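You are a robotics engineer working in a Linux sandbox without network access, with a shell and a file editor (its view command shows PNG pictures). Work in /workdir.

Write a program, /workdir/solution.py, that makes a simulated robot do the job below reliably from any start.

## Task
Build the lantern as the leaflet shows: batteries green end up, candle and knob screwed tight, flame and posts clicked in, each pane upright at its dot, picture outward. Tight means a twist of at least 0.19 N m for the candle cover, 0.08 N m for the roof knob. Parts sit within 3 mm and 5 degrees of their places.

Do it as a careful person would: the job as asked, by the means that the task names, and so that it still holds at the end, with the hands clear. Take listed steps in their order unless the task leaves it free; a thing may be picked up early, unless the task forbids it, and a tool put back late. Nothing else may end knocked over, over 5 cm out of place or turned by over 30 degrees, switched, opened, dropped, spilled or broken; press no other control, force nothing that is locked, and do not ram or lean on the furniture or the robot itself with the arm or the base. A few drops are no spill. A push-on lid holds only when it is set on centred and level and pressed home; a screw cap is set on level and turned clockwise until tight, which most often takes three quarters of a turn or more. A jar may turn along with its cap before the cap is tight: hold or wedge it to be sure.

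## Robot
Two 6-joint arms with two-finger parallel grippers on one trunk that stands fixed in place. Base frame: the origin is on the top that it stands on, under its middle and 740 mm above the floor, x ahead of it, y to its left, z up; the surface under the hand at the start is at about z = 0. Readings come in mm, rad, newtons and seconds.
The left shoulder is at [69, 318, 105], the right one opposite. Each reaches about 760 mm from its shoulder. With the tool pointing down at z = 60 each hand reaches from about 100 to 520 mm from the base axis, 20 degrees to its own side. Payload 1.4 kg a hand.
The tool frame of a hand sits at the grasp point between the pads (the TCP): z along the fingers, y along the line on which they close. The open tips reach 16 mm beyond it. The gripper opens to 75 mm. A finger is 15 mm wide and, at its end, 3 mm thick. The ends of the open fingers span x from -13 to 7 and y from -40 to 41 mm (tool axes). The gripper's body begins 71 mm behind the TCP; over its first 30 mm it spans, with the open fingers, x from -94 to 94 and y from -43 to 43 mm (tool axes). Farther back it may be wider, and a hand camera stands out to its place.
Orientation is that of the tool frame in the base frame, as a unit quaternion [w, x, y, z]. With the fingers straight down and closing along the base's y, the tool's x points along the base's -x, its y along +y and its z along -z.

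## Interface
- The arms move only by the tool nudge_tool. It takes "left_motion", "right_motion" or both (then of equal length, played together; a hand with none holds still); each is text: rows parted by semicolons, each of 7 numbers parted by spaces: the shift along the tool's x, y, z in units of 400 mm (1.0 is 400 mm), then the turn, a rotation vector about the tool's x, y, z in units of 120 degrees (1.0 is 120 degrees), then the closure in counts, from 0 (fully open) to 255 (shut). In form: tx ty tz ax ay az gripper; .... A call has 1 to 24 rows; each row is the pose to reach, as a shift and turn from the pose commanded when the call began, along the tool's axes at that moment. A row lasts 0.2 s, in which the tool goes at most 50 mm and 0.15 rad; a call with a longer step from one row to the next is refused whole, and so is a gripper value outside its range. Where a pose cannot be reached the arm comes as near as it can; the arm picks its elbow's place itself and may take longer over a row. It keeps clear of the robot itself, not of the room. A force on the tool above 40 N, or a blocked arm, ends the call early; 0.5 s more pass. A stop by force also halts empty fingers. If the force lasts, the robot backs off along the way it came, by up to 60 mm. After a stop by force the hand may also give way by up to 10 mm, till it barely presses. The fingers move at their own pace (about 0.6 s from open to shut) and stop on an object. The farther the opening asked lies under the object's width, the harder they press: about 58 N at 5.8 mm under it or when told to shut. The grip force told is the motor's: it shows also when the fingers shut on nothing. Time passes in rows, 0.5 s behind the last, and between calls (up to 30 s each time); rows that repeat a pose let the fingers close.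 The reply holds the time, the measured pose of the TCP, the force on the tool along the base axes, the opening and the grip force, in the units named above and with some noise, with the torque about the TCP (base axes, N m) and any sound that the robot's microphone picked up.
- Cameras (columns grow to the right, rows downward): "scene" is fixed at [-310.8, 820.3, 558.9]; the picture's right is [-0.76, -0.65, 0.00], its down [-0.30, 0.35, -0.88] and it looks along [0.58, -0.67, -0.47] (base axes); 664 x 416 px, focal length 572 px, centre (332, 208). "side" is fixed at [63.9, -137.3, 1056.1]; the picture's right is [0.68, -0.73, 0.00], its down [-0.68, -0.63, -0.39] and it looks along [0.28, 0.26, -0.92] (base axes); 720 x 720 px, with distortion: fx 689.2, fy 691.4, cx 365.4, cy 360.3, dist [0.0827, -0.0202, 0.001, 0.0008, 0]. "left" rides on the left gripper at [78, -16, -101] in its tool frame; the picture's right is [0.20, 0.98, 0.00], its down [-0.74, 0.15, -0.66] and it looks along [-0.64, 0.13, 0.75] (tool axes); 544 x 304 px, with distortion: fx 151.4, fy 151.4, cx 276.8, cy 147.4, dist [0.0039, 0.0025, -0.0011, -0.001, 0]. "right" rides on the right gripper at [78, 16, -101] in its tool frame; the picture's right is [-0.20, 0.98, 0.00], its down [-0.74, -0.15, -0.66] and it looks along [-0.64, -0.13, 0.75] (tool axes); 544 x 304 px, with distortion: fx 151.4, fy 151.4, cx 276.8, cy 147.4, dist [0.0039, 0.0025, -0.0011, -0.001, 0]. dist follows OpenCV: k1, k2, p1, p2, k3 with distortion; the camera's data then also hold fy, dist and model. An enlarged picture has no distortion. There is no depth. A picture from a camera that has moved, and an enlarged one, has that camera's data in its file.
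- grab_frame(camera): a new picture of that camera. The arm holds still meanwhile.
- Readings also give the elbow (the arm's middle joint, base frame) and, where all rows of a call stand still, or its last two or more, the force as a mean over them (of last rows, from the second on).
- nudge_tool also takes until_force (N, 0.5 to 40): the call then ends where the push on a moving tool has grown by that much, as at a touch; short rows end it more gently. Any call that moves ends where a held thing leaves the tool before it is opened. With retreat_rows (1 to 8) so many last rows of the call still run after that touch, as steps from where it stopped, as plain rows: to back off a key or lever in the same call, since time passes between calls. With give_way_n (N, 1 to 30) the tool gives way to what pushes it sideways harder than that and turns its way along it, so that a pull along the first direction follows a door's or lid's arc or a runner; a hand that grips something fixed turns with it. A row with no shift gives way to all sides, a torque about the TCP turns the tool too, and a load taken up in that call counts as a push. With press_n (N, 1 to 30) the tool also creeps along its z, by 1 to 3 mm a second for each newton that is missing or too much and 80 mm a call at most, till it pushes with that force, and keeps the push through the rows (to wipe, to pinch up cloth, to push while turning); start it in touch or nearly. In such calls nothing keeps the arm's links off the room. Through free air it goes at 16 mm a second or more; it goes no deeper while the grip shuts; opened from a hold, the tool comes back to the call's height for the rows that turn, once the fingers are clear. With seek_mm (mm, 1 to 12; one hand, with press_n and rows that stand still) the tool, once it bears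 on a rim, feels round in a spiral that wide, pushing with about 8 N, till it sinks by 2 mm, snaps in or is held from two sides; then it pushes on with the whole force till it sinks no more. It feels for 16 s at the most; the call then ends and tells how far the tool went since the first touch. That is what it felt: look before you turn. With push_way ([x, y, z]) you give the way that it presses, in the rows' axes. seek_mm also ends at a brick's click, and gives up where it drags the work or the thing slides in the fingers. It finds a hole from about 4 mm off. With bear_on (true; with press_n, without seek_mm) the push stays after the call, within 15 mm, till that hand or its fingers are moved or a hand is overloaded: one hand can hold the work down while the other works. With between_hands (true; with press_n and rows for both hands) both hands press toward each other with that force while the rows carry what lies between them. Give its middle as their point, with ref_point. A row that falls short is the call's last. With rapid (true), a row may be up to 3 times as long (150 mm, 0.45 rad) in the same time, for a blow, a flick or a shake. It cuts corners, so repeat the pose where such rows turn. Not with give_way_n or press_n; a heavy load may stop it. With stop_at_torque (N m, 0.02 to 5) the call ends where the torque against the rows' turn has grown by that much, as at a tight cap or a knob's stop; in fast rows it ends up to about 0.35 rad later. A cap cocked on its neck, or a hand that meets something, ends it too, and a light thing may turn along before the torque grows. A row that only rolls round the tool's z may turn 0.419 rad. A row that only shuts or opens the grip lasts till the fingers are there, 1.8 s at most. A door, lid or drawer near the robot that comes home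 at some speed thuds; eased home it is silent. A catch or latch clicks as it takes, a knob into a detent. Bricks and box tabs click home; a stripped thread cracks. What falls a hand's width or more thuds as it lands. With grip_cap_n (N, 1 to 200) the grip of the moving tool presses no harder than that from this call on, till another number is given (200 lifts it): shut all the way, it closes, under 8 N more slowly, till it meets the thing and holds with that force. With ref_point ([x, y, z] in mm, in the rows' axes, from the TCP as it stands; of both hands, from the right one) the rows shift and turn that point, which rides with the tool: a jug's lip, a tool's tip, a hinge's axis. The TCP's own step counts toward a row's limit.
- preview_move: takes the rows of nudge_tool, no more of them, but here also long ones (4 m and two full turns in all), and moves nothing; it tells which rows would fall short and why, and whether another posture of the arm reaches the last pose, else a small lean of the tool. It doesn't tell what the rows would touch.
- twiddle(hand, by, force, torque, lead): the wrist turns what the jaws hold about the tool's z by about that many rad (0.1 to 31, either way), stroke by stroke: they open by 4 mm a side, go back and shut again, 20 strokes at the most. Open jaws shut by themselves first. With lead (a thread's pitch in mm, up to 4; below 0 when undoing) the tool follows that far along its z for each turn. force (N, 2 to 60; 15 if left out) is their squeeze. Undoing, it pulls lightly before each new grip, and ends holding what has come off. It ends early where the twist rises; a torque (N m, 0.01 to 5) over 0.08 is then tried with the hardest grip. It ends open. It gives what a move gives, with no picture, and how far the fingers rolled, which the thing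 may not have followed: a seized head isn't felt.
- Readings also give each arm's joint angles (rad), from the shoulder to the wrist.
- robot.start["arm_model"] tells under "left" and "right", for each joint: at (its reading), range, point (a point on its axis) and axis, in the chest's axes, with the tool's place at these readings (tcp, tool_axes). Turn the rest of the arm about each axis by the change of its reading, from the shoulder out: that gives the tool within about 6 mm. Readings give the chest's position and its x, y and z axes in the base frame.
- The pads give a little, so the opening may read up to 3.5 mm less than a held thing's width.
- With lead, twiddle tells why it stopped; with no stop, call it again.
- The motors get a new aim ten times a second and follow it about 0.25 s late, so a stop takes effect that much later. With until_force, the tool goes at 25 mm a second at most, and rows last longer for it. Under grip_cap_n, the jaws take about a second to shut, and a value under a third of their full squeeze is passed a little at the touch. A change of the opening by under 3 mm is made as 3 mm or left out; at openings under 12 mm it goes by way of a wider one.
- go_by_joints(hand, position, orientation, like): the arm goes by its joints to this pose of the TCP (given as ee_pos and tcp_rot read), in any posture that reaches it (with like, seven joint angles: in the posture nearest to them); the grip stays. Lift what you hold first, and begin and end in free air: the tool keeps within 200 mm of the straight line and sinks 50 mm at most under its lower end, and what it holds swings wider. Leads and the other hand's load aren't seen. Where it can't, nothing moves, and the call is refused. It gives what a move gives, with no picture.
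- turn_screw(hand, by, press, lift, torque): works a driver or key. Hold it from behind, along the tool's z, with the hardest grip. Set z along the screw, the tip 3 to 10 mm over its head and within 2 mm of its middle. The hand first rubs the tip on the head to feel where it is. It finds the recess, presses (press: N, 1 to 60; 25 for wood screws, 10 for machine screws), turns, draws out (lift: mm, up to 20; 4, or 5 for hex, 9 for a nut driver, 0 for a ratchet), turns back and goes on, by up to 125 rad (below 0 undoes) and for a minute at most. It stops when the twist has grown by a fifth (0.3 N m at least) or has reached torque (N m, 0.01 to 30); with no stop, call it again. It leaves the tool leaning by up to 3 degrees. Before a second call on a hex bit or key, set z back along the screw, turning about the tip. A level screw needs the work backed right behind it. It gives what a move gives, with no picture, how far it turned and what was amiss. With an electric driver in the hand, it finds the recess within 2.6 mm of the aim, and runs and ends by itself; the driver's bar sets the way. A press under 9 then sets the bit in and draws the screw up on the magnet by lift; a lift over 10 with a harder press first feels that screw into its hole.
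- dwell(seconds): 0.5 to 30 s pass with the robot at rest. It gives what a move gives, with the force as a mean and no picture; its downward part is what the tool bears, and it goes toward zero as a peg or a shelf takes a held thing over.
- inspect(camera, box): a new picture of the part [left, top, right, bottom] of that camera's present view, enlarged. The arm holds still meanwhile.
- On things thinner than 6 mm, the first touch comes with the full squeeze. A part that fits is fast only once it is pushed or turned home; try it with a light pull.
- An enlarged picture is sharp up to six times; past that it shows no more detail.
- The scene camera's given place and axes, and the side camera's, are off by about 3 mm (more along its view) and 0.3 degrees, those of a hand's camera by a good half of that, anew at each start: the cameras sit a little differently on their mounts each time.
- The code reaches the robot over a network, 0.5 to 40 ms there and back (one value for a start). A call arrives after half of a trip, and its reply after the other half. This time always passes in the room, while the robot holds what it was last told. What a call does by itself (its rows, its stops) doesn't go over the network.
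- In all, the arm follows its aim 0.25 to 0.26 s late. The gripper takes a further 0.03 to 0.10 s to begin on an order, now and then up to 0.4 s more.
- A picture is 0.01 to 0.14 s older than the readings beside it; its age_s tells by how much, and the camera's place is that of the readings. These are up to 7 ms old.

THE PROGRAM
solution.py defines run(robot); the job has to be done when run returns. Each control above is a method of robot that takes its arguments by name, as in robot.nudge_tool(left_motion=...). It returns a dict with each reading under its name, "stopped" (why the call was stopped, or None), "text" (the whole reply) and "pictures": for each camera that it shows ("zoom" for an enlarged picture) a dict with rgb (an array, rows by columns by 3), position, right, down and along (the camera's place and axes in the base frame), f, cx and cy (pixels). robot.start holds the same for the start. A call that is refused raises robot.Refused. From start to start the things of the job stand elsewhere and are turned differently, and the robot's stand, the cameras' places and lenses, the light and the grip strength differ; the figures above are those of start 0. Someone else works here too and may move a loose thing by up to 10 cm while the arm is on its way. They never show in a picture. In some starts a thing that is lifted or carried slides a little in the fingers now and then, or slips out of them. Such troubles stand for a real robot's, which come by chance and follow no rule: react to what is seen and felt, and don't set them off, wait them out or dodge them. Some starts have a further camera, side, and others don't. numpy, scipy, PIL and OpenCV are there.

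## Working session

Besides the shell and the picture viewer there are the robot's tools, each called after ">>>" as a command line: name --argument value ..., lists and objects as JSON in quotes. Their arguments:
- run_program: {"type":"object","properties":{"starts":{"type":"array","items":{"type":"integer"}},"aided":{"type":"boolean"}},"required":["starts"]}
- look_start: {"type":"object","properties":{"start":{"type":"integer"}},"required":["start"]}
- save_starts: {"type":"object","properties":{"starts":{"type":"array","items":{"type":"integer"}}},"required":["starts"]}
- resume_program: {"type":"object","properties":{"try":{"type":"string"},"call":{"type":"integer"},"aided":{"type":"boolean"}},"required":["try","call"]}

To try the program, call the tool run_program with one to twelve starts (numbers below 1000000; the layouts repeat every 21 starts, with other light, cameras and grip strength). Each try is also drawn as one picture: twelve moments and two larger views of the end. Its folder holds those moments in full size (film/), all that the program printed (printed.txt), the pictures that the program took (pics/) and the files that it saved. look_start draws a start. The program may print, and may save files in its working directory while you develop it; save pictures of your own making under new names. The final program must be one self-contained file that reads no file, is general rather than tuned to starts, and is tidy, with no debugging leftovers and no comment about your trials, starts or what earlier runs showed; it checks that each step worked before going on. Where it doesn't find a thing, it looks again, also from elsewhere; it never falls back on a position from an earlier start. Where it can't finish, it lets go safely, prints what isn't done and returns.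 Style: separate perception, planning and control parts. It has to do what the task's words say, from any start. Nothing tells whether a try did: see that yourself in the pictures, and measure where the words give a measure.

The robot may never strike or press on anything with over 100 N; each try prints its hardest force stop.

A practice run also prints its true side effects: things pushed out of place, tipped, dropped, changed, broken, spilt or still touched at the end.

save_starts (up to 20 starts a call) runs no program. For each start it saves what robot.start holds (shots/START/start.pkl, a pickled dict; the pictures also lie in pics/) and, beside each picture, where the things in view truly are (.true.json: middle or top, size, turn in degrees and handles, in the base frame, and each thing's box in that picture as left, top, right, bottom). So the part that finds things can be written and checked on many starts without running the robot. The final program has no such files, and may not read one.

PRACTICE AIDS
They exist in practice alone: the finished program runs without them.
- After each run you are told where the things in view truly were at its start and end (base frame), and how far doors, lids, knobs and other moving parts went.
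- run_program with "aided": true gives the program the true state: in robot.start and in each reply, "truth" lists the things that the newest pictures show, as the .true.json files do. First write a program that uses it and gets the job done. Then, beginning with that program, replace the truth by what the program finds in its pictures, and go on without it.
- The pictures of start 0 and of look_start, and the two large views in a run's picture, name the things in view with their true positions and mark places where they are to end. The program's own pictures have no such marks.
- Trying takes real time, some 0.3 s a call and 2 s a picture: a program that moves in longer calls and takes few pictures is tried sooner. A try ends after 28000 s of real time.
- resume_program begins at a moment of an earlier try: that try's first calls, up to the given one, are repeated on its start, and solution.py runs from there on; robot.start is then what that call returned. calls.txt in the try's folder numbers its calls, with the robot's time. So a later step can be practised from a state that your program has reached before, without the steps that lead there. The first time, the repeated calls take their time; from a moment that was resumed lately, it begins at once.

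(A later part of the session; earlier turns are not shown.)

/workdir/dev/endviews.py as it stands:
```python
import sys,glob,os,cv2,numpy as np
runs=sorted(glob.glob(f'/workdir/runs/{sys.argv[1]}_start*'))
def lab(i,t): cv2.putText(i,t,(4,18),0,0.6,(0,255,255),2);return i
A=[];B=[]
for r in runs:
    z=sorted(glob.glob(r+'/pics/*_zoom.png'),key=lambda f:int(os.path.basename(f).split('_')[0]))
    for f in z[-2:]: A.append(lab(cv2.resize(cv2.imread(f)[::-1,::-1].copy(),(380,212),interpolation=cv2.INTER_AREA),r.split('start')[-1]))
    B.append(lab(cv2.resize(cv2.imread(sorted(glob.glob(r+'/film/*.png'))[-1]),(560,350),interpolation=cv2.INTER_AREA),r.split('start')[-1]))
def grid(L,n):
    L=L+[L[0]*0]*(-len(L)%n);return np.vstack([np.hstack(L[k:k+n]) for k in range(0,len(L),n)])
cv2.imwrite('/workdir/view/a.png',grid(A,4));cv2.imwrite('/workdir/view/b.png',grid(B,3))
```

```bash
cd /workdir && n=$(grep -n "cannot be brought over" runs/072_start245/log.txt | head -1 | cut -d: -f1); sed -n "$((n-27)),$((n+6))p" runs/072_start245/log.txt | cut -c1-250 | sed 's/np.int64//g'; sed -n 290,420p src/i_plan.py
```

```text
     jolted shake candle cover 0.19230769230769232 0.6551724137931034 34.672868423626355 47.984752277921814
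  v0356_120 left f430 flame:0.88 candle cover:0.66 n [(34), (26), 0] chi 6.5
  c357 t303.9 nudge_tool right rows14  pos [268.0, 67.9, 189.8] F [1.2, 0.4, 2.7] M [-0.04, 0.04, -0.1] w 23.1 0.0  
  v0358_121 right f620 flame:0.74 candle cover:0.97 n [(38), (66), (6)] chi 4.4
  c359 t305.4 nudge_tool left rows2  pos [216.4, 183.3, 111.8] F [0.8, -0.1, 1.0] M [0.0, 0.02, 0.01] w 11.2 53.6  
     jolted jolt candle cover 0.6071428571428571 0.9629629629629629 27.433273263871406 34.79646978045523
  v0360_122 left f519 flame:0.41 candle cover:1.00 n [(23), (28), 0] chi 0.7
  v0361_123 right f688 flame:0.72 candle cover:0.88 n [(39), (64), 2] chi 16.8
     aim [0.85 4.73]
  c362 t307.6 nudge_tool left rows2  pos [216.6, 184.6, 110.2] F [2.6, -0.1, -0.4] M [0.09, -0.02, -0.05] w 11.2 53.8  
  v0363_124 left f529 candle cover:0.90 n [(6), (29), 0] chi 0.8
  v0364_125 right f699 flame:0.67 candle cover:0.86 n [(39), (64), 2] chi 0.9
     aim [1.58 2.75]
  c365 t308.9 nudge_tool left rows1  pos [215.8, 186.0, 110.1] F [1.0, 0.1, 0.0] M [0.16, -0.01, -0.09] w 11.2 54.2  
  v0366_126 left f532 candle cover:0.96 n [(5), (28), 0] chi 1.1
     jolted jolt flame 0.631578947368421 0.7894736842105263 74.75687434680663 81.96880851426039
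  v0367_127 right f699 flame:0.79 candle cover:0.81 n [(38), (64), 2] chi 0.5
     aim [3.43 2.4 ]
  c368 t310.6 nudge_tool left rows2  pos [215.6, 187.5, 111.4] F [1.3, -0.6, 1.1] M [0.21, 0.02, -0.03] w 11.2 54.2  
  v0369_128 left f522 flame:0.79 candle cover:0.96 n [(14), (28), 0] chi 0.7
  v0370_129 right f688 flame:0.76 candle cover:0.84 n [(38), (64), 2] chi 0.8
     aim [5.22 3.89]
  c371 t312.5 nudge_tool left rows3  pos [216.2, 190.2, 110.9] F [0.0, 1.4, 0.1] M [0.21, 0.06, 0.01] w 11.2 53.7  
  v0372_130 left f525 flame:0.78 candle cover:1.00 n [(9), (28), 0] chi 0.2
  v0373_131 right f688 flame:0.76 candle cover:0.84 n [(38), (64), 2] chi 0.7
     aim [7.87 3.48]
  c374 t314.5 nudge_tool left rows4  pos [216.0, 188.8, 109.4] F [3.2, 1.0, 0.0] M [0.29, 0.02, -0.01] w 11.2 54.4  
     TROUBLE flame Trouble('the flame cannot be brought over its seat')
aim:2694 < enter:23 < insert:2765 < advance:3166 < complete:3107
=== CP 374 t314 real464 cpu49 trouble
  c375 t315.9 nudge_tool left rows4  pos [216.3, 190.1, 138.9] F [-1.6, -0.5, -2.6] M [0.05, 0.09, 0.01] w 11.2 53.7  
  c376 t319.3 nudge_tool right rows14  pos [256.2, -294.9, 321.5] F [1.4, -0.8, -2.4] M [0.01, -0.04, 0.05] w 23.1 0.1  
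     TROUBLE flame Trouble('no free way for the left arm')
go:2391 < reach:2557 < approach:2671 < insert:2760 < advance:3166 < complete:3107
    def place(self, belief):
        return belief.frame(self.parent) @ self.local


def open_for(kind):
    return min(kind.width + 18, FULL_OPENING)


def release_for(kind):
    return min(kind.width + 9, FULL_OPENING)


def hover_for(kind, T, tools):
    """How far above these tool poses the fingertips are clear of a thing at T."""
    return np.maximum(apply(T, kind.points)[:, 2].max() - tools[..., 2, 3] + 30, 36)


SKEWS = (0, -15, 15, -30, 30, -42, 42, -52, 52, -60, 60, -66, 66, -78, 78, 90)


def gripping(kind, T, skews=(0,)):
    """The tool's poses on a thing at T, by its likenesses and its grips; a lying round thing may also be met askew."""
    level, ways, grips = levelled(kind, T), likenesses(kind), grips_of(kind, lies(kind, T))
    if level is T:
        return T @ ways[:, None] @ grips
    hold = apply(level, kind.holds[0][0])
    return np.array([about(hold, turn_z(skew * DEG)) @ level @ way @ grips for skew in skews for way in ways[::len(ways) // 2]])


def grasp_costs(belief, hand, thing, tools, push=0.0):
    """The cost of coming down on a thing at these tool poses, and the opening for it: an unusual one only where room is short.

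    Poses like those that have been tried on it cost more.
    """
    lift, usual, trials = hover_for(thing.kind, belief.frame(thing), tools), open_for(thing.kind), []
    again = sum(2 * (np.linalg.norm((tools - T)[..., :3, :] * (1, 1, 1, 0.01), axis=(-2, -1)) < 0.35) for T in thing.tried)
    for opening in (usual, release_for(thing.kind), min(usual + 7, FULL_OPENING)):
        trials.append((rate(Room(belief, hand, opening, other=REST), tools, 16, lift, push=push) + again, opening))
        if trials[-1][0].min() < RISKY:
            break
    return min(trials, key=lambda trial: trial[0].min())


def pick_costs(belief, hand, thing, skews=(0,), push=0.0):
    """For each grip of a thing: the least cost of taking it so, and that grip as the thing now stands."""
    if thing.parent in HANDS:
        return vec(0 if thing.parent == hand else np.inf), grips_for(belief, thing)
    T = belief.frame(thing)
    tools = gripping(thing.kind, T, skews)
    cost = grasp_costs(belief, hand, thing, tools, push)[0] + 12 * np.abs(tools[..., :3, 1] @ T[:3, 2])
    return cost.min(0), inverse(T) @ tools[cost.argmin(0), np.arange(cost.shape[1])]


def place_costs(room, seat, grips, places):
    """For places of a seat (any leading axes), likenesses and grips: the cost of seating the part."""
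    turned = np.asarray(places)[..., None, None, :, :] @ likenesses(seat.kind)[:, None]
    tools, height = turned @ grips, seat.mouths[0]
    lever = tools[..., :2, 3] - tools[..., :2, :3] @ WRIST_TO_TCP - turned[..., :2, 3]
    cost = rate(room, tools, height + 7, max(height + 14, 36), push=seat.push) + 0.6 * (lever ** 2).sum(-1) / 150 ** 2
    return np.where(seat.twist * (grips[:, 2, 2] + 0.74) > 0, np.inf, cost)


def seat_costs(belief, hand, thing, seat, grips):
    """For each of these grips of a thing: the least cost of seating it so."""
    room = Room(belief, hand, release_for(thing.kind), ignore=[thing], other=REST)
    return place_costs(room, seat, grips, seat.place(belief)).min(0)


def turn_costs(belief, thing, seat):
    """For each likeness of a held thing: the cost of seating it turned so, with less to spare than a plan has."""
    room, top = Room(belief, thing.parent, release_for(thing.kind), ignore=[thing], other=REST), seat.mouths[0]
    tools = seat.place(belief) @ likenesses(thing.kind) @ inverse(thing.local)
    return rate(room, tools, top + 2, top + 14, -3, seat.push) + 0.1 * np.abs(np.nan_to_num(postures(room.foot, tools)[:, 5]))


def plan_transfer(belief, thing, seat):
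    """The best way to bring a thing to its seat in one grip: cost, hand and grip."""
    plans = []
    for hand in HANDS:
        cost, grips = pick_costs(belief, hand, thing)
        if np.isfinite(cost).any():
            cost = cost + seat_costs(belief, hand, thing, seat, grips_for(belief, thing))
        plans.append((cost.min(), hand, grips[cost.argmin()]))
    return min(plans, key=lambda plan: plan[0])


def plan_regrip(belief, thing, seat):
    """The best way to take hold of a thing in its seat: cost, hand and grip."""
    plans = []
    for hand in HANDS:
        cost, grips = pick_costs(belief, hand, thing, push=seat.push)
        plans.append((cost.min(), hand, grips[cost.argmin()]))
    return min(plans, key=lambda plan: plan[0])


def free_spots(belief, area, radius, ignore, pitch):
    """Places on the table, inside the area's outline, with a free circle of this radius: the roomiest in each square of a pitch."""
    low, high = area.corners.min(0) - radius - 20, area.corners.max(0) + radius + 20
    x, y = np.meshgrid(np.arange(low[0], high[0], 3), np.arange(low[1], high[1], 3))
    spots, room = np.column_stack([x.ravel(), y.ravel(), np.zeros(x.size)]), Room(belief, "left", ignore=ignore, other=REST)
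    gaps = np.min([room.gaps(spots + z * UP, np.zeros(len(spots))) for z in (7, 22)], 0)
    free = 3 * distance_transform_edt(gaps.reshape(x.shape) > 1.5).ravel()
    order = np.argsort(-free)
    spots = spots[order[(free[order] > radius + 8) & (area.distance(spots[order]) <= 0)]]
    return spots[np.unique(spots // pitch, axis=0, return_index=True)[1]]


def table_poses(belief, thing, area, radius):
    """Poses on the table, turned all ways, with a free circle of this radius for a thing."""
    spots = free_spots(belief, area, radius, [thing], 45)
    return np.reshape([shift(*spot) @ turns(2, np.arange(12) * math.pi / 6) for spot in spots], (-1, 4, 4))


def plan_setting_down(belief, thing, area, attitudes, seating):
    """The best way to set a thing down for another grip: cost, hand, grip and the tool's pose there.

    It is let go of in one of the attitudes, and settles like the first. seating(hand, grips) gives the cost of going on from there.
    """
    kind, rest = thing.kind, attitudes[0]
    places = table_poses(belief, thing, area, max(apply(rest, kind.points)[:, 0].max(), kind.radius, 25) + 10)
    rooms = {hand: Room(belief, hand, open_for(kind), ignore=[thing], other=REST) for hand in HANDS}
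    if not len(places):
        return np.inf, None, None, None

    def costs(hand, tools, before):
        cost, useful = np.full(tools.shape[:-2], np.inf), np.isfinite(before)
        cost[..., useful] = rate(rooms[hand], tools[..., useful, :, :], 16, 40) + before[useful]
        return cost

    seconds, again = grips_of(kind, lies(kind, rest)), gripping(kind, rest)
    again, leans = places[:, None, None] @ again[::1 + len(again) // 8], np.array([tilt_of(T) - tilt_of(rest) for T in attitudes])
```

```bash
cd /workdir && cp dev/final_solution.py dev/final_073.py && cmp solution.py dev/final_073.py && grep -c "trace(" solution.py; grep -n "open(\|pickle\|import " solution.py; rm -rf runs/06[0-9]_start*/pics runs/070_start*/pics
```

```text
2
7:import contextlib
8:import itertools
9:import math
11:import cv2
12:import numpy as np
13:from scipy.ndimage import distance_transform_edt
14:from scipy.sparse.csgraph import dijkstra
15:from scipy.spatial import ConvexHull
16:from scipy.spatial.distance import cdist
17:from scipy.spatial.transform import Rotation
```

>>> run_program --starts '[252,253,254,255,256,257,258,259,260,261,262,263]'

```text
start 252: the program ran to its end; ended at 1056 s after 1141 calls; force stops 0; side effects: none; picture: runs/073_start252/film.png
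truly, at the start (base frame, mm): lantern base middle [221.0, 150.0, 19.0], turned -102.0 degrees; battery middle [282.0, -222.0, 25.0], turned -90.0 degrees; battery middle [339.0, 188.0, 25.0], turned -105.0 degrees; battery middle [167.0, 41.0, 25.0], turned -52.0 degrees; giraffe pane middle [173.0, 376.0, 60.0], turned -118.0 degrees; fish pane middle [304.0, 443.0, 60.0], turned -118.0 degrees; flower pane middle [234.0, 480.0, 60.0], turned -118.0 degrees; butterfly pane middle [248.0, 337.0, 60.0], turned -118.0 degrees; top frame middle [469.0, -102.0, 22.0], turned -74.0 degrees; lantern roof middle [475.0, 148.0, 35.0], turned -83.0 degrees; candle cover middle [103.0, -57.0, 31.0], turned -174.0 degrees; flame tip middle [330.0, -76.0, 6.0], turned 18.0 degrees; lantern post middle [463.0, 445.0, 71.0], turned -114.0 degrees; lantern post middle [443.0, 397.0, 71.0], turned -114.0 degrees; lantern post middle [422.0, 350.0, 71.0], turned -114.0 degrees; lantern post middle [401.0, 302.0, 71.0], turned -114.0 degrees
truly, at the end (base frame, mm): lantern base middle [268.0, 144.0, 19.0], turned -136.0 degrees; battery middle [256.0, 132.0, 49.0], turned -62.0 degrees; battery middle [268.0, 143.0, 49.0], turned -161.0 degrees; battery middle [280.0, 155.0, 49.0], turned -83.0 degrees; giraffe pane middle [234.0, 178.0, 79.0], turned -136.0 degrees; fish pane middle [234.0, 110.0, 79.0], turned -46.0 degrees; flower pane middle [301.0, 109.0, 79.0], turned 44.0 degrees; butterfly pane middle [303.0, 177.0, 79.0], turned 134.0 degrees; top frame middle [268.0, 144.0, 138.0], turned -46.0 degrees; lantern roof middle [268.0, 144.0, 170.0], turned -47.0 degrees; candle cover middle [268.0, 144.0, 55.0], turned 5.0 degrees; flame tip middle [268.0, 144.0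, 97.0], turned 77.0 degrees; lantern post middle [269.0, 211.0, 77.0], turned -136.0 degrees; lantern post middle [336.0, 143.0, 77.0], turned -136.0 degrees; lantern post middle [267.0, 76.0, 77.0], turned -136.0 degrees; lantern post middle [200.0, 145.0, 77.0], turned -135.0 degrees
The candle cover stands still under a twist of 0.64 N m.
The knob stands still under a twist of 0.34 N m.
The lantern is built.

start 253: the program ran to its end; ended at 1234 s after 1312 calls; force stops 0; side effects: none; picture: runs/073_start253/film.png
truly, at the start (base frame, mm): lantern base middle [233.0, 188.0, 19.0], turned -8.0 degrees; battery middle [181.0, 44.0, 25.0], turned 73.0 degrees; battery middle [129.0, 14.0, 25.0], turned 53.0 degrees; battery middle [331.0, -78.0, 25.0], turned -104.0 degrees; giraffe pane middle [286.0, 352.0, 60.0], turned -96.0 degrees; fish pane middle [382.0, 463.0, 60.0], turned -96.0 degrees; flower pane middle [302.0, 470.0, 60.0], turned -96.0 degrees; butterfly pane middle [370.0, 343.0, 60.0], turned -96.0 degrees; top frame middle [442.0, -164.0, 22.0], turned -119.0 degrees; lantern roof middle [432.0, 150.0, 35.0], turned -154.0 degrees; candle cover middle [473.0, -23.0, 31.0], turned -11.0 degrees; flame tip middle [124.0, -56.0, 6.0], turned 68.0 degrees; lantern post middle [509.0, 490.0, 71.0], turned -82.0 degrees; lantern post middle [516.0, 438.0, 71.0], turned -82.0 degrees; lantern post middle [523.0, 387.0, 71.0], turned -82.0 degrees; lantern post middle [530.0, 335.0, 71.0], turned -82.0 degrees
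truly, at the end (base frame, mm): lantern base middle [240.0, 129.0, 19.0], turned -146.0 degrees; battery middle [226.0, 120.0, 49.0], turned -16.0 degrees; battery middle [239.0, 129.0, 49.0], turned -50.0 degrees; giraffe pane middle [213.0, 169.0, 79.0], turned -146.0 degrees; fish pane middle [200.0, 102.0, 79.0], turned -56.0 degrees; flower pane middle [266.0, 89.0, 79.0], turned 34.0 degrees; butterfly pane middle [280.0, 156.0, 79.0], turned 124.0 degrees; top frame middle [240.0, 129.0, 138.0], turned -147.0 degrees; lantern roof middle [240.0, 129.0, 170.0], turned -148.0 degrees; candle cover middle [240.0, 129.0, 55.0], turned 65.0 degrees; flame tip middle [240.0, 129.0, 97.0], turned 63.0 degrees; lantern post middle [253.0, 196.0, 77.0], turned 123.0 degrees; lantern post middle [306.0, 116.0, 77.0], turned 123.0 degrees; lantern post middle [173.0, 143.0, 77.0], turned 123.0 degrees; lantern post middle [226.0, 63.0, 77.0], turned 123.0 degrees; roof knob middle [240.0, 129.0, 208.0], turned 42.0 degrees
The candle cover stands still under a twist of 0.54 N m.
Another go at the flame: the flame is not where it was expected.
Another go at the flame: the flame cannot be brought over its seat.
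The knob stands still under a twist of 0.38 N m.
The lantern is built.

start 254: the program ran to its end; ended at 1072 s after 1178 calls; force stops 0; side effects: none; picture: runs/073_start254/film.png
truly, at the start (base frame, mm): lantern base middle [264.0, 161.0, 19.0], turned 75.0 degrees; battery middle [425.0, 266.0, 25.0], turned -45.0 degrees; battery middle [446.0, 232.0, 25.0], turned -4.0 degrees; battery middle [374.0, -64.0, 25.0], turned -23.0 degrees; giraffe pane middle [283.0, 362.0, 60.0], turned -95.0 degrees; fish pane middle [378.0, 474.0, 60.0], turned -95.0 degrees; flower pane middle [298.0, 481.0, 60.0], turned -95.0 degrees; butterfly pane middle [367.0, 355.0, 60.0], turned -95.0 degrees; top frame middle [474.0, -175.0, 22.0], turned -97.0 degrees; lantern roof middle [458.0, 53.0, 35.0], turned -83.0 degrees; candle cover middle [143.0, -62.0, 31.0], turned 121.0 degrees; flame tip middle [348.0, -234.0, 6.0], turned 99.0 degrees; lantern post middle [492.0, 478.0, 71.0], turned -102.0 degrees; lantern post middle [481.0, 428.0, 71.0], turned -102.0 degrees; lantern post middle [470.0, 377.0, 71.0], turned -102.0 degrees; lantern post middle [460.0, 326.0, 71.0], turned -102.0 degrees
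truly, at the end (base frame, mm): lantern base middle [273.0, 166.0, 19.0], turned -115.0 degrees; battery middle [266.0, 151.0, 49.0], turned 92.0 degrees; battery middle [273.0, 166.0, 49.0], turned 145.0 degrees; battery middle [280.0, 181.0, 49.0], turned -171.0 degrees; giraffe pane middle [230.0, 186.0, 79.0], turned -115.0 degrees; fish pane middle [253.0, 122.0, 79.0], turned -25.0 degrees; flower pane middle [317.0, 145.0, 79.0], turned 65.0 degrees; butterfly pane middle [294.0, 210.0, 79.0], turned 155.0 degrees; top frame middle [273.0, 166.0, 138.0], turned -26.0 degrees; lantern roof middle [273.0, 166.0, 170.0], turned -117.0 degrees; candle cover middle [273.0, 166.0, 55.0], turned 152.0 degrees; flame tip middle [273.0, 166.0, 97.0], turned 93.0 degrees; lantern post middle [250.0, 230.0, 77.0], turned 65.0 degrees; lantern post middle [337.0, 189.0, 77.0], turned 65.0 degrees; lantern post middle [296.0, 102.0, 77.0], turned 65.0 degrees; lantern post middle [209.0, 143.0, 77.0], turned 64.0 degrees
The candle cover stands still under a twist of 0.47 N m.
The knob stands still under a twist of 0.37 N m.
The lantern is built.

start 255: the program ran to its end; ended at 1146 s after 1222 calls; force stops 0; side effects: none; picture: runs/073_start255/film.png
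truly, at the start (base frame, mm): lantern base middle [276.0, 205.0, 19.0], turned 172.0 degrees; battery middle [125.0, -58.0, 25.0], turned 1.0 degrees; battery middle [201.0, 82.0, 25.0], turned 163.0 degrees; battery middle [175.0, -62.0, 25.0], turned -125.0 degrees; giraffe pane middle [257.0, 365.0, 60.0], turned -70.0 degrees; fish pane middle [296.0, 506.0, 60.0], turned -70.0 degrees; flower pane middle [221.0, 479.0, 60.0], turned -70.0 degrees; butterfly pane middle [337.0, 393.0, 60.0], turned -70.0 degrees; top frame middle [462.0, -121.0, 22.0], turned -109.0 degrees; lantern roof middle [479.0, 105.0, 35.0], turned -90.0 degrees; candle cover middle [358.0, 52.0, 31.0], turned -64.0 degrees; flame tip middle [415.0, 260.0, 6.0], turned -89.0 degrees; lantern post middle [502.0, 535.0, 71.0], turned -108.0 degrees; lantern post middle [486.0, 486.0, 71.0], turned -108.0 degrees; lantern post middle [470.0, 436.0, 71.0], turned -108.0 degrees; lantern post middle [454.0, 387.0, 71.0], turned -108.0 degrees
truly, at the end (base frame, mm): lantern base middle [296.0, 194.0, 19.0], turned 9.0 degrees; battery middle [313.0, 197.0, 49.0], turned -95.0 degrees; battery middle [280.0, 191.0, 49.0], turned 52.0 degrees; battery middle [296.0, 194.0, 49.0], turned 124.0 degrees; giraffe pane middle [304.0, 147.0, 79.0], turned 9.0 degrees; fish pane middle [343.0, 201.0, 79.0], turned 99.0 degrees; flower pane middle [288.0, 241.0, 79.0], turned -171.0 degrees; butterfly pane middle [249.0, 186.0, 79.0], turned -80.0 degrees; top frame middle [296.0, 194.0, 138.0], turned -171.0 degrees; lantern roof middle [296.0, 194.0, 170.0], turned -172.0 degrees; candle cover middle [296.0, 194.0, 55.0], turned -25.0 degrees; flame tip middle [296.0, 194.0, 97.0], turned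 56.0 degrees; lantern post middle [256.0, 139.0, 77.0], turned 9.0 degrees; lantern post middle [241.0, 234.0, 77.0], turned 101.0 degrees; lantern post middle [336.0, 249.0, 77.0], turned 9.0 degrees; lantern post middle [351.0, 154.0, 77.0], turned 99.0 degrees
The candle cover stands still under a twist of 0.56 N m.
The knob stands still under a twist of 0.52 N m.
The lantern is built.

start 256: the program ran to its end; ended at 1074 s after 1149 calls; force stops 0; side effects: none; picture: runs/073_start256/film.png
truly, at the start (base frame, mm): lantern base middle [307.0, -70.0, 19.0], turned -90.0 degrees; battery middle [352.0, -221.0, 25.0], turned 39.0 degrees; battery middle [316.0, -212.0, 25.0], turned -38.0 degrees; battery middle [149.0, -434.0, 25.0], turned 99.0 degrees; giraffe pane middle [272.0, 84.0, 60.0], turned -80.0 degrees; fish pane middle [333.0, 217.0, 60.0], turned -80.0 degrees; flower pane middle [255.0, 203.0, 60.0], turned -80.0 degrees; butterfly pane middle [355.0, 99.0, 60.0], turned -80.0 degrees; top frame middle [463.0, -382.0, 22.0], turned -62.0 degrees; lantern roof middle [470.0, -151.0, 35.0], turned 6.0 degrees; candle cover middle [139.0, -196.0, 31.0], turned -138.0 degrees; flame tip middle [319.0, -470.0, 6.0], turned -134.0 degrees; lantern post middle [526.0, 297.0, 71.0], turned -112.0 degrees; lantern post middle [507.0, 248.0, 71.0], turned -112.0 degrees; lantern post middle [487.0, 200.0, 71.0], turned -112.0 degrees; lantern post middle [468.0, 152.0, 71.0], turned -112.0 degrees
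truly, at the end (base frame, mm): lantern base middle [222.0, -69.0, 19.0], turned -17.0 degrees; battery middle [221.0, -69.0, 49.0], turned 142.0 degrees; battery middle [206.0, -65.0, 49.0], turned 110.0 degrees; battery middle [237.0, -74.0, 49.0], turned -23.0 degrees; giraffe pane middle [208.0, -115.0, 79.0], turned -17.0 degrees; fish pane middle [268.0, -84.0, 79.0], turned 73.0 degrees; flower pane middle [236.0, -23.0, 79.0], turned 163.0 degrees; butterfly pane middle [176.0, -55.0, 79.0], turned -107.0 degrees; top frame middle [222.0, -69.0, 138.0], turned -18.0 degrees; lantern roof middle [222.0, -69.0, 170.0], turned 71.0 degrees; candle cover middle [222.0, -69.0, 55.0], turned 131.0 degrees; flame tip middle [222.0, -69.0, 96.0], turned -76.0 degrees; lantern post middle [162.0, -101.0, 77.0], turned -16.0 degrees; lantern post middle [190.0, -9.0, 77.0], turned -17.0 degrees; lantern post middle [282.0, -38.0, 77.0], turned -108.0 degrees; lantern post middle [253.0, -129.0, 77.0], turned -107.0 degrees
The candle cover stands still under a twist of 0.44 N m.
The knob stands still under a twist of 0.40 N m.
The lantern is built.

start 257: the program ran to its end; ended at 1093 s after 1191 calls; force stops 0; side effects: none; picture: runs/073_start257/film.png
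truly, at the start (base frame, mm): lantern base middle [306.0, 183.0, 19.0], turned -90.0 degrees; battery middle [123.0, 88.0, 25.0], turned -28.0 degrees; battery middle [297.0, 284.0, 25.0], turned -24.0 degrees; battery middle [314.0, -6.0, 25.0], turned -148.0 degrees; giraffe pane middle [274.0, 392.0, 60.0], turned -94.0 degrees; fish pane middle [366.0, 506.0, 60.0], turned -94.0 degrees; flower pane middle [287.0, 512.0, 60.0], turned -94.0 degrees; butterfly pane middle [358.0, 386.0, 60.0], turned -94.0 degrees; top frame middle [451.0, -71.0, 22.0], turned -77.0 degrees; lantern roof middle [480.0, 102.0, 35.0], turned -87.0 degrees; candle cover middle [432.0, 238.0, 31.0], turned -58.0 degrees; flame tip middle [166.0, 190.0, 6.0], turned 84.0 degrees; lantern post middle [507.0, 517.0, 71.0], turned -100.0 degrees; lantern post middle [498.0, 465.0, 71.0], turned -100.0 degrees; lantern post middle [489.0, 414.0, 71.0], turned -100.0 degrees; lantern post middle [480.0, 363.0, 71.0], turned -100.0 degrees
truly, at the end (base frame, mm): lantern base middle [293.0, 216.0, 19.0], turned -110.0 degrees; battery middle [293.0, 216.0, 49.0], turned -6.0 degrees; battery middle [299.0, 231.0, 49.0], turned -121.0 degrees; battery middle [288.0, 200.0, 49.0], turned 163.0 degrees; giraffe pane middle [248.0, 232.0, 79.0], turned -110.0 degrees; fish pane middle [277.0, 171.0, 79.0], turned -20.0 degrees; flower pane middle [338.0, 200.0, 79.0], turned 70.0 degrees; butterfly pane middle [310.0, 261.0, 79.0], turned 160.0 degrees; top frame middle [293.0, 216.0, 138.0], turned -20.0 degrees; lantern roof middle [293.0, 216.0, 170.0], turned -111.0 degrees; candle cover middle [293.0, 216.0, 55.0], turned 86.0 degrees; flame tip middle [293.0, 216.0, 97.0],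 turned 103.0 degrees; lantern post middle [264.0, 277.0, 77.0], turned 159.0 degrees; lantern post middle [355.0, 244.0, 77.0], turned -111.0 degrees; lantern post middle [322.0, 154.0, 77.0], turned -110.0 degrees; lantern post middle [232.0, 187.0, 77.0], turned -109.0 degrees
The candle cover stands still under a twist of 0.50 N m.
Another go at the knob: the fingers do not come down round the knob.
Another go at the knob: the fingers do not come down round the knob.
The knob stands still under a twist of 0.44 N m.
The lantern is built.

start 258: the program ran to its end; ended at 1074 s after 1187 calls; force stops 0; side effects: none; picture: runs/073_start258/film.png
truly, at the start (base frame, mm): lantern base middle [316.0, 129.0, 19.0], turned -119.0 degrees; battery middle [488.0, 60.0, 25.0], turned 119.0 degrees; battery middle [184.0, 237.0, 25.0], turned 97.0 degrees; battery middle [431.0, -5.0, 25.0], turned -165.0 degrees; giraffe pane middle [303.0, 338.0, 60.0], turned -96.0 degrees; fish pane middle [399.0, 448.0, 60.0], turned -96.0 degrees; flower pane middle [320.0, 457.0, 60.0], turned -96.0 degrees; butterfly pane middle [381.0, 330.0, 59.0], turned -96.0 degrees; top frame middle [443.0, -167.0, 22.0], turned -105.0 degrees; lantern roof middle [496.0, 177.0, 35.0], turned 0.0 degrees; candle cover middle [293.0, -247.0, 31.0], turned -27.0 degrees; flame tip middle [164.0, 69.0, 6.0], turned 146.0 degrees; lantern post middle [471.0, 457.0, 71.0], turned -87.0 degrees; lantern post middle [474.0, 405.0, 71.0], turned -87.0 degrees; lantern post middle [476.0, 353.0, 71.0], turned -87.0 degrees; lantern post middle [479.0, 302.0, 71.0], turned -87.0 degrees
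truly, at the end (base frame, mm): lantern base middle [319.0, 151.0, 19.0], turned -134.0 degrees; battery middle [319.0, 151.0, 49.0], turned 105.0 degrees; battery middle [330.0, 163.0, 49.0], turned 106.0 degrees; battery middle [307.0, 139.0, 49.0], turned -149.0 degrees; giraffe pane middle [284.0, 185.0, 79.0], turned -134.0 degrees; fish pane middle [286.0, 117.0, 79.0], turned -44.0 degrees; flower pane middle [353.0, 117.0, 79.0], turned 46.0 degrees; butterfly pane middle [352.0, 185.0, 79.0], turned 136.0 degrees; top frame middle [319.0, 151.0, 138.0], turned -45.0 degrees; lantern roof middle [319.0, 151.0, 170.0], turned 44.0 degrees; candle cover middle [319.0, 151.0, 55.0], turned -176.0 degrees; flame tip middle [319.0, 151.0, 97.0], turned -119.0 degrees; lantern post middle [318.0, 219.0, 77.0], turned -137.0 degrees; lantern post middle [387.0, 152.0, 77.0], turned -134.0 degrees; lantern post middle [320.0, 83.0, 77.0], turned -134.0 degrees; lantern post middle [251.0, 150.0, 77.0], turned -135.0 degrees
The candle cover stands still under a twist of 0.55 N m.
The knob stands still under a twist of 0.38 N m.
The lantern is built.

start 259: the program ran to its end; ended at 1194 s after 1316 calls; force stops 0; side effects: none; picture: runs/073_start259/film.png
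truly, at the start (base frame, mm): lantern base middle [308.0, 174.0, 19.0], turned -94.0 degrees; battery middle [296.0, -211.0, 25.0], turned -179.0 degrees; battery middle [347.0, -24.0, 25.0], turned 177.0 degrees; battery middle [179.0, -92.0, 25.0], turned -75.0 degrees; giraffe pane middle [298.0, 388.0, 60.0], turned -100.0 degrees; fish pane middle [402.0, 491.0, 60.0], turned -100.0 degrees; flower pane middle [324.0, 505.0, 60.0], turned -100.0 degrees; butterfly pane middle [381.0, 373.0, 60.0], turned -100.0 degrees; top frame middle [454.0, -51.0, 22.0], turned -82.0 degrees; lantern roof middle [467.0, 152.0, 35.0], turned 93.0 degrees; candle cover middle [172.0, 204.0, 31.0], turned 91.0 degrees; flame tip middle [186.0, 30.0, 6.0], turned -24.0 degrees; lantern post middle [484.0, 512.0, 71.0], turned -87.0 degrees; lantern post middle [487.0, 460.0, 71.0], turned -87.0 degrees; lantern post middle [490.0, 408.0, 71.0], turned -87.0 degrees; lantern post middle [493.0, 356.0, 71.0], turned -87.0 degrees
truly, at the end (base frame, mm): lantern base middle [291.0, 213.0, 19.0], turned -101.0 degrees; battery middle [294.0, 230.0, 49.0], turned -132.0 degrees; battery middle [291.0, 214.0, 49.0], turned -31.0 degrees; giraffe pane middle [243.0, 222.0, 79.0], turned -101.0 degrees; fish pane middle [282.0, 166.0, 79.0], turned -11.0 degrees; flower pane middle [338.0, 204.0, 79.0], turned 79.0 degrees; butterfly pane middle [300.0, 261.0, 79.0], turned 169.0 degrees; top frame middle [291.0, 213.0, 138.0], turned -102.0 degrees; lantern roof middle [291.0, 213.0, 170.0], turned 167.0 degrees; candle cover middle [291.0, 213.0, 55.0], turned -96.0 degrees; flame tip middle [291.0, 213.0, 96.0], turned -100.0 degrees; lantern post middle [253.0, 270.0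, 77.0], turned -101.0 degrees; lantern post middle [347.0, 251.0, 77.0], turned -102.0 degrees; lantern post middle [329.0, 157.0, 77.0], turned -101.0 degrees; lantern post middle [235.0, 176.0, 77.0], turned -101.0 degrees; roof knob middle [291.0, 213.0, 208.0], turned 34.0 degrees
The candle cover stands still under a twist of 0.50 N m.
Another go at the knob: the knob is not where it was expected.
The knob stands still under a twist of 0.37 N m.
The lantern is built.

start 260: the program ran to its end; ended at 1089 s after 1175 calls; force stops 0; side effects: none; picture: runs/073_start260/film.png
truly, at the start (base frame, mm): lantern base middle [254.0, -158.0, 19.0], turned 43.0 degrees; battery middle [436.0, -323.0, 25.0], turned -76.0 degrees; battery middle [172.0, -376.0, 25.0], turned -107.0 degrees; battery middle [371.0, -369.0, 25.0], turned 154.0 degrees; giraffe pane middle [285.0, 37.0, 60.0], turned -100.0 degrees; fish pane middle [389.0, 140.0, 60.0], turned -100.0 degrees; flower pane middle [310.0, 154.0, 60.0], turned -100.0 degrees; butterfly pane middle [368.0, 22.0, 60.0], turned -100.0 degrees; top frame middle [472.0, -466.0, 22.0], turned -90.0 degrees; lantern roof middle [465.0, -170.0, 35.0], turned 15.0 degrees; candle cover middle [376.0, -309.0, 31.0], turned -82.0 degrees; flame tip middle [142.0, -315.0, 6.0], turned -166.0 degrees; lantern post middle [559.0, 171.0, 71.0], turned -111.0 degrees; lantern post middle [540.0, 122.0, 71.0], turned -111.0 degrees; lantern post middle [522.0, 73.0, 71.0], turned -111.0 degrees; lantern post middle [503.0, 25.0, 71.0], turned -111.0 degrees
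truly, at the end (base frame, mm): lantern base middle [255.0, -139.0, 19.0], turned -72.0 degrees; battery middle [255.0, -140.0, 49.0], turned -134.0 degrees; battery middle [260.0, -155.0, 49.0], turned 125.0 degrees; giraffe pane middle [210.0, -154.0, 79.0], turned -72.0 degrees; fish pane middle [270.0, -185.0, 79.0], turned 18.0 degrees; flower pane middle [301.0, -124.0, 79.0], turned 108.0 degrees; butterfly pane middle [240.0, -94.0, 79.0], turned -162.0 degrees; top frame middle [255.0, -139.0, 138.0], turned -72.0 degrees; lantern roof middle [255.0, -139.0, 170.0], turned -73.0 degrees; candle cover middle [255.0, -139.0, 55.0], turned 24.0 degrees; flame tip middle [255.0, -139.0, 97.0], turned 118.0 degrees; lantern post middle [224.0, -200.0, 77.0], turned 107.0 degrees; lantern post middle [315.0, -170.0, 77.0], turned 110.0 degrees; lantern post middle [285.0, -79.0, 77.0], turned 108.0 degrees; lantern post middle [194.0, -109.0, 77.0], turned 109.0 degrees; roof knob middle [255.0, -139.0, 208.0], turned 70.0 degrees
The candle cover stands still under a twist of 0.47 N m.
Another go at the flame: the flame is not where it was expected.
Another go at the flame: the flame is not where it was expected.
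The knob stands still under a twist of 0.37 N m.
The lantern is built.

start 261: the program ran to its end; ended at 1133 s after 1159 calls; force stops 0; side effects: none; picture: runs/073_start261/film.png
truly, at the start (base frame, mm): lantern base middle [195.0, -146.0, 19.0], turned 7.0 degrees; battery middle [333.0, -114.0, 25.0], turned -149.0 degrees; battery middle [321.0, -477.0, 25.0], turned 139.0 degrees; battery middle [328.0, -260.0, 25.0], turned -171.0 degrees; giraffe pane middle [275.0, 43.0, 60.0], turned -93.0 degrees; fish pane middle [366.0, 158.0, 60.0], turned -93.0 degrees; flower pane middle [286.0, 162.0, 60.0], turned -93.0 degrees; butterfly pane middle [359.0, 38.0, 60.0], turned -93.0 degrees; top frame middle [480.0, -454.0, 22.0], turned -81.0 degrees; lantern roof middle [449.0, -252.0, 35.0], turned -102.0 degrees; candle cover middle [252.0, -571.0, 31.0], turned 47.0 degrees; flame tip middle [361.0, -541.0, 6.0], turned -10.0 degrees; lantern post middle [520.0, 148.0, 71.0], turned -96.0 degrees; lantern post middle [514.0, 96.0, 71.0], turned -96.0 degrees; lantern post middle [509.0, 45.0, 71.0], turned -96.0 degrees; lantern post middle [503.0, -7.0, 71.0], turned -96.0 degrees
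truly, at the end (base frame, mm): lantern base middle [216.0, -138.0, 19.0], turned -42.0 degrees; battery middle [216.0, -138.0, 49.0], turned -175.0 degrees; battery middle [204.0, -128.0, 49.0], turned 129.0 degrees; battery middle [229.0, -149.0, 49.0], turned 133.0 degrees; giraffe pane middle [184.0, -175.0, 79.0], turned -42.0 degrees; fish pane middle [252.0, -170.0, 79.0], turned 49.0 degrees; flower pane middle [248.0, -102.0, 79.0], turned 138.0 degrees; butterfly pane middle [180.0, -106.0, 79.0], turned -132.0 degrees; top frame middle [216.0, -138.0, 138.0], turned -42.0 degrees; lantern roof middle [216.0, -138.0, 170.0], turned -43.0 degrees; flame tip middle [216.0, -138.0, 96.0], turned 109.0 degrees; lantern post middle [220.0, -206.0, 77.0], turned 138.0 degrees; lantern post middle [284.0, -135.0, 77.0], turned 139.0 degrees; lantern post middle [212.0, -71.0, 77.0], turned 138.0 degrees; lantern post middle [148.0, -142.0, 77.0], turned 139.0 degrees; roof knob middle [216.0, -138.0, 208.0], turned -48.0 degrees
The candle cover stands still under a twist of 0.58 N m.
The knob stands still under a twist of 0.47 N m.
The lantern is built.

start 262: the program ran to its end; ended at 1111 s after 1197 calls; force stops 0; side effects: none; picture: runs/073_start262/film.png
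truly, at the start (base frame, mm): lantern base middle [186.0, -12.0, 19.0], turned -103.0 degrees; battery middle [149.0, -326.0, 25.0], turned 96.0 degrees; battery middle [496.0, -132.0, 25.0], turned -93.0 degrees; battery middle [441.0, -140.0, 25.0], turned 171.0 degrees; giraffe pane middle [230.0, 178.0, 60.0], turned -96.0 degrees; fish pane middle [326.0, 288.0, 60.0], turned -96.0 degrees; flower pane middle [247.0, 297.0, 60.0], turned -96.0 degrees; butterfly pane middle [314.0, 169.0, 60.0], turned -96.0 degrees; top frame middle [377.0, -309.0, 22.0], turned -79.0 degrees; lantern roof middle [407.0, -5.0, 35.0], turned 54.0 degrees; candle cover middle [342.0, -156.0, 31.0], turned -54.0 degrees; flame tip middle [511.0, -199.0, 6.0], turned -173.0 degrees; lantern post middle [460.0, 292.0, 71.0], turned -102.0 degrees; lantern post middle [450.0, 241.0, 71.0], turned -102.0 degrees; lantern post middle [439.0, 190.0, 71.0], turned -102.0 degrees; lantern post middle [428.0, 139.0, 71.0], turned -102.0 degrees
truly, at the end (base frame, mm): lantern base middle [209.0, 3.0, 19.0], turned -77.0 degrees; battery middle [206.0, 19.0, 49.0], turned -117.0 degrees; battery middle [213.0, -14.0, 49.0], turned -32.0 degrees; battery middle [210.0, 2.0, 49.0], turned -129.0 degrees; giraffe pane middle [162.0, -8.0, 79.0], turned -77.0 degrees; fish pane middle [220.0, -45.0, 79.0], turned 13.0 degrees; flower pane middle [256.0, 14.0, 79.0], turned 103.0 degrees; butterfly pane middle [198.0, 50.0, 79.0], turned -167.0 degrees; top frame middle [209.0, 3.0, 138.0], turned -78.0 degrees; lantern roof middle [209.0, 3.0, 170.0], turned 11.0 degrees; candle cover middle [209.0, 3.0, 55.0], turned -174.0 degrees; flame tip middle [209.0, 3.0, 97.0], turned -124.0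 degrees; lantern post middle [245.0, 60.0, 77.0], turned -78.0 degrees; lantern post middle [173.0, -55.0, 77.0], turned -167.0 degrees; lantern post middle [267.0, -34.0, 77.0], turned -77.0 degrees; lantern post middle [152.0, 39.0, 77.0], turned -77.0 degrees
The candle cover stands still under a twist of 0.49 N m.
Another go at the flame: the fingers do not come down round the flame.
The knob stands still under a twist of 0.37 N m.
The lantern is built.

start 263: the program ran to its end; ended at 1202 s after 1292 calls; force stops 0; side effects: none; picture: runs/073_start263/film.png
truly, at the start (base frame, mm): lantern base middle [327.0, 105.0, 19.0], turned 88.0 degrees; battery middle [222.0, 204.0, 25.0], turned 179.0 degrees; battery middle [196.0, -79.0, 25.0], turned -158.0 degrees; battery middle [305.0, -149.0, 25.0], turned -101.0 degrees; giraffe pane middle [269.0, 354.0, 60.0], turned -71.0 degrees; fish pane middle [311.0, 495.0, 60.0], turned -71.0 degrees; flower pane middle [235.0, 469.0, 60.0], turned -71.0 degrees; butterfly pane middle [349.0, 381.0, 60.0], turned -71.0 degrees; top frame middle [430.0, -183.0, 22.0], turned -88.0 degrees; lantern roof middle [479.0, 55.0, 35.0], turned -90.0 degrees; candle cover middle [351.0, -50.0, 31.0], turned -98.0 degrees; flame tip middle [385.0, 223.0, 6.0], turned -53.0 degrees; lantern post middle [473.0, 371.0, 71.0], turned -86.0 degrees; lantern post middle [476.0, 320.0, 71.0], turned -86.0 degrees; lantern post middle [479.0, 268.0, 71.0], turned -86.0 degrees; lantern post middle [483.0, 216.0, 71.0], turned -86.0 degrees
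truly, at the end (base frame, mm): lantern base middle [298.0, 147.0, 19.0], turned -20.0 degrees; battery middle [282.0, 152.0, 49.0], turned 24.0 degrees; battery middle [298.0, 147.0, 49.0], turned 141.0 degrees; battery middle [313.0, 141.0, 49.0], turned 133.0 degrees; giraffe pane middle [281.0, 102.0, 79.0], turned -20.0 degrees; fish pane middle [342.0, 130.0, 79.0], turned 70.0 degrees; flower pane middle [314.0, 192.0, 79.0], turned 160.0 degrees; butterfly pane middle [253.0, 163.0, 79.0], turned -110.0 degrees; top frame middle [298.0, 147.0, 138.0], turned -21.0 degrees; lantern roof middle [298.0, 147.0, 170.0], turned -112.0 degrees; candle cover middle [298.0, 147.0, 55.0], turned 48.0 degrees; flame tip middle [298.0, 147.0, 97.0], turned 145.0 degrees; lantern post middle [359.0, 175.0, 77.0], turned 159.0 degrees; lantern post middle [326.0, 85.0, 77.0], turned 160.0 degrees; lantern post middle [269.0, 209.0, 77.0], turned 159.0 degrees; lantern post middle [236.0, 119.0, 77.0], turned 160.0 degrees
Another go at the candle cover: the candle cover has slipped out of the fingers.
The candle cover stands still under a twist of 0.57 N m.
Another go at the top frame: the left arm was stopped on its way: out of reach.
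The knob stands still under a twist of 0.45 N m.
The lantern is built.
```

```bash
cd /workdir && cmp solution.py dev/final_073.py && echo same && grep -n "trace(" solution.py; grep -n "print(" solution.py | cut -c1-150; sed -n 1,22p solution.py; python dev/endviews.py 073
```

```text
same
803:            if not self._trace():
818:    def _trace(self):
2896:                        print(f"The {seat.name} stands still under a twist of {felt:.2f} N m.")
3105:                print(f"Another go at the {seat.name}: {trouble}.")
3232:        print(f"Not done: {job.doing} and the steps after it ({trouble}).")
3234:        print("The lantern is built.")
"""Builds the lantern kit with a two-armed robot.

Parts of this file: geometry, models of the parts and of the robot, perception,
planning, control, and the job itself.  Lengths are in mm and angles in rad;
a pose is a 4 x 4 matrix.
"""
import contextlib
import itertools
import math

import cv2
import numpy as np
from scipy.ndimage import distance_transform_edt
from scipy.sparse.csgraph import dijkstra
from scipy.spatial import ConvexHull
from scipy.spatial.distance import cdist
from scipy.spatial.transform import Rotation

# ============================================================================
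# Geometry
# ============================================================================
```

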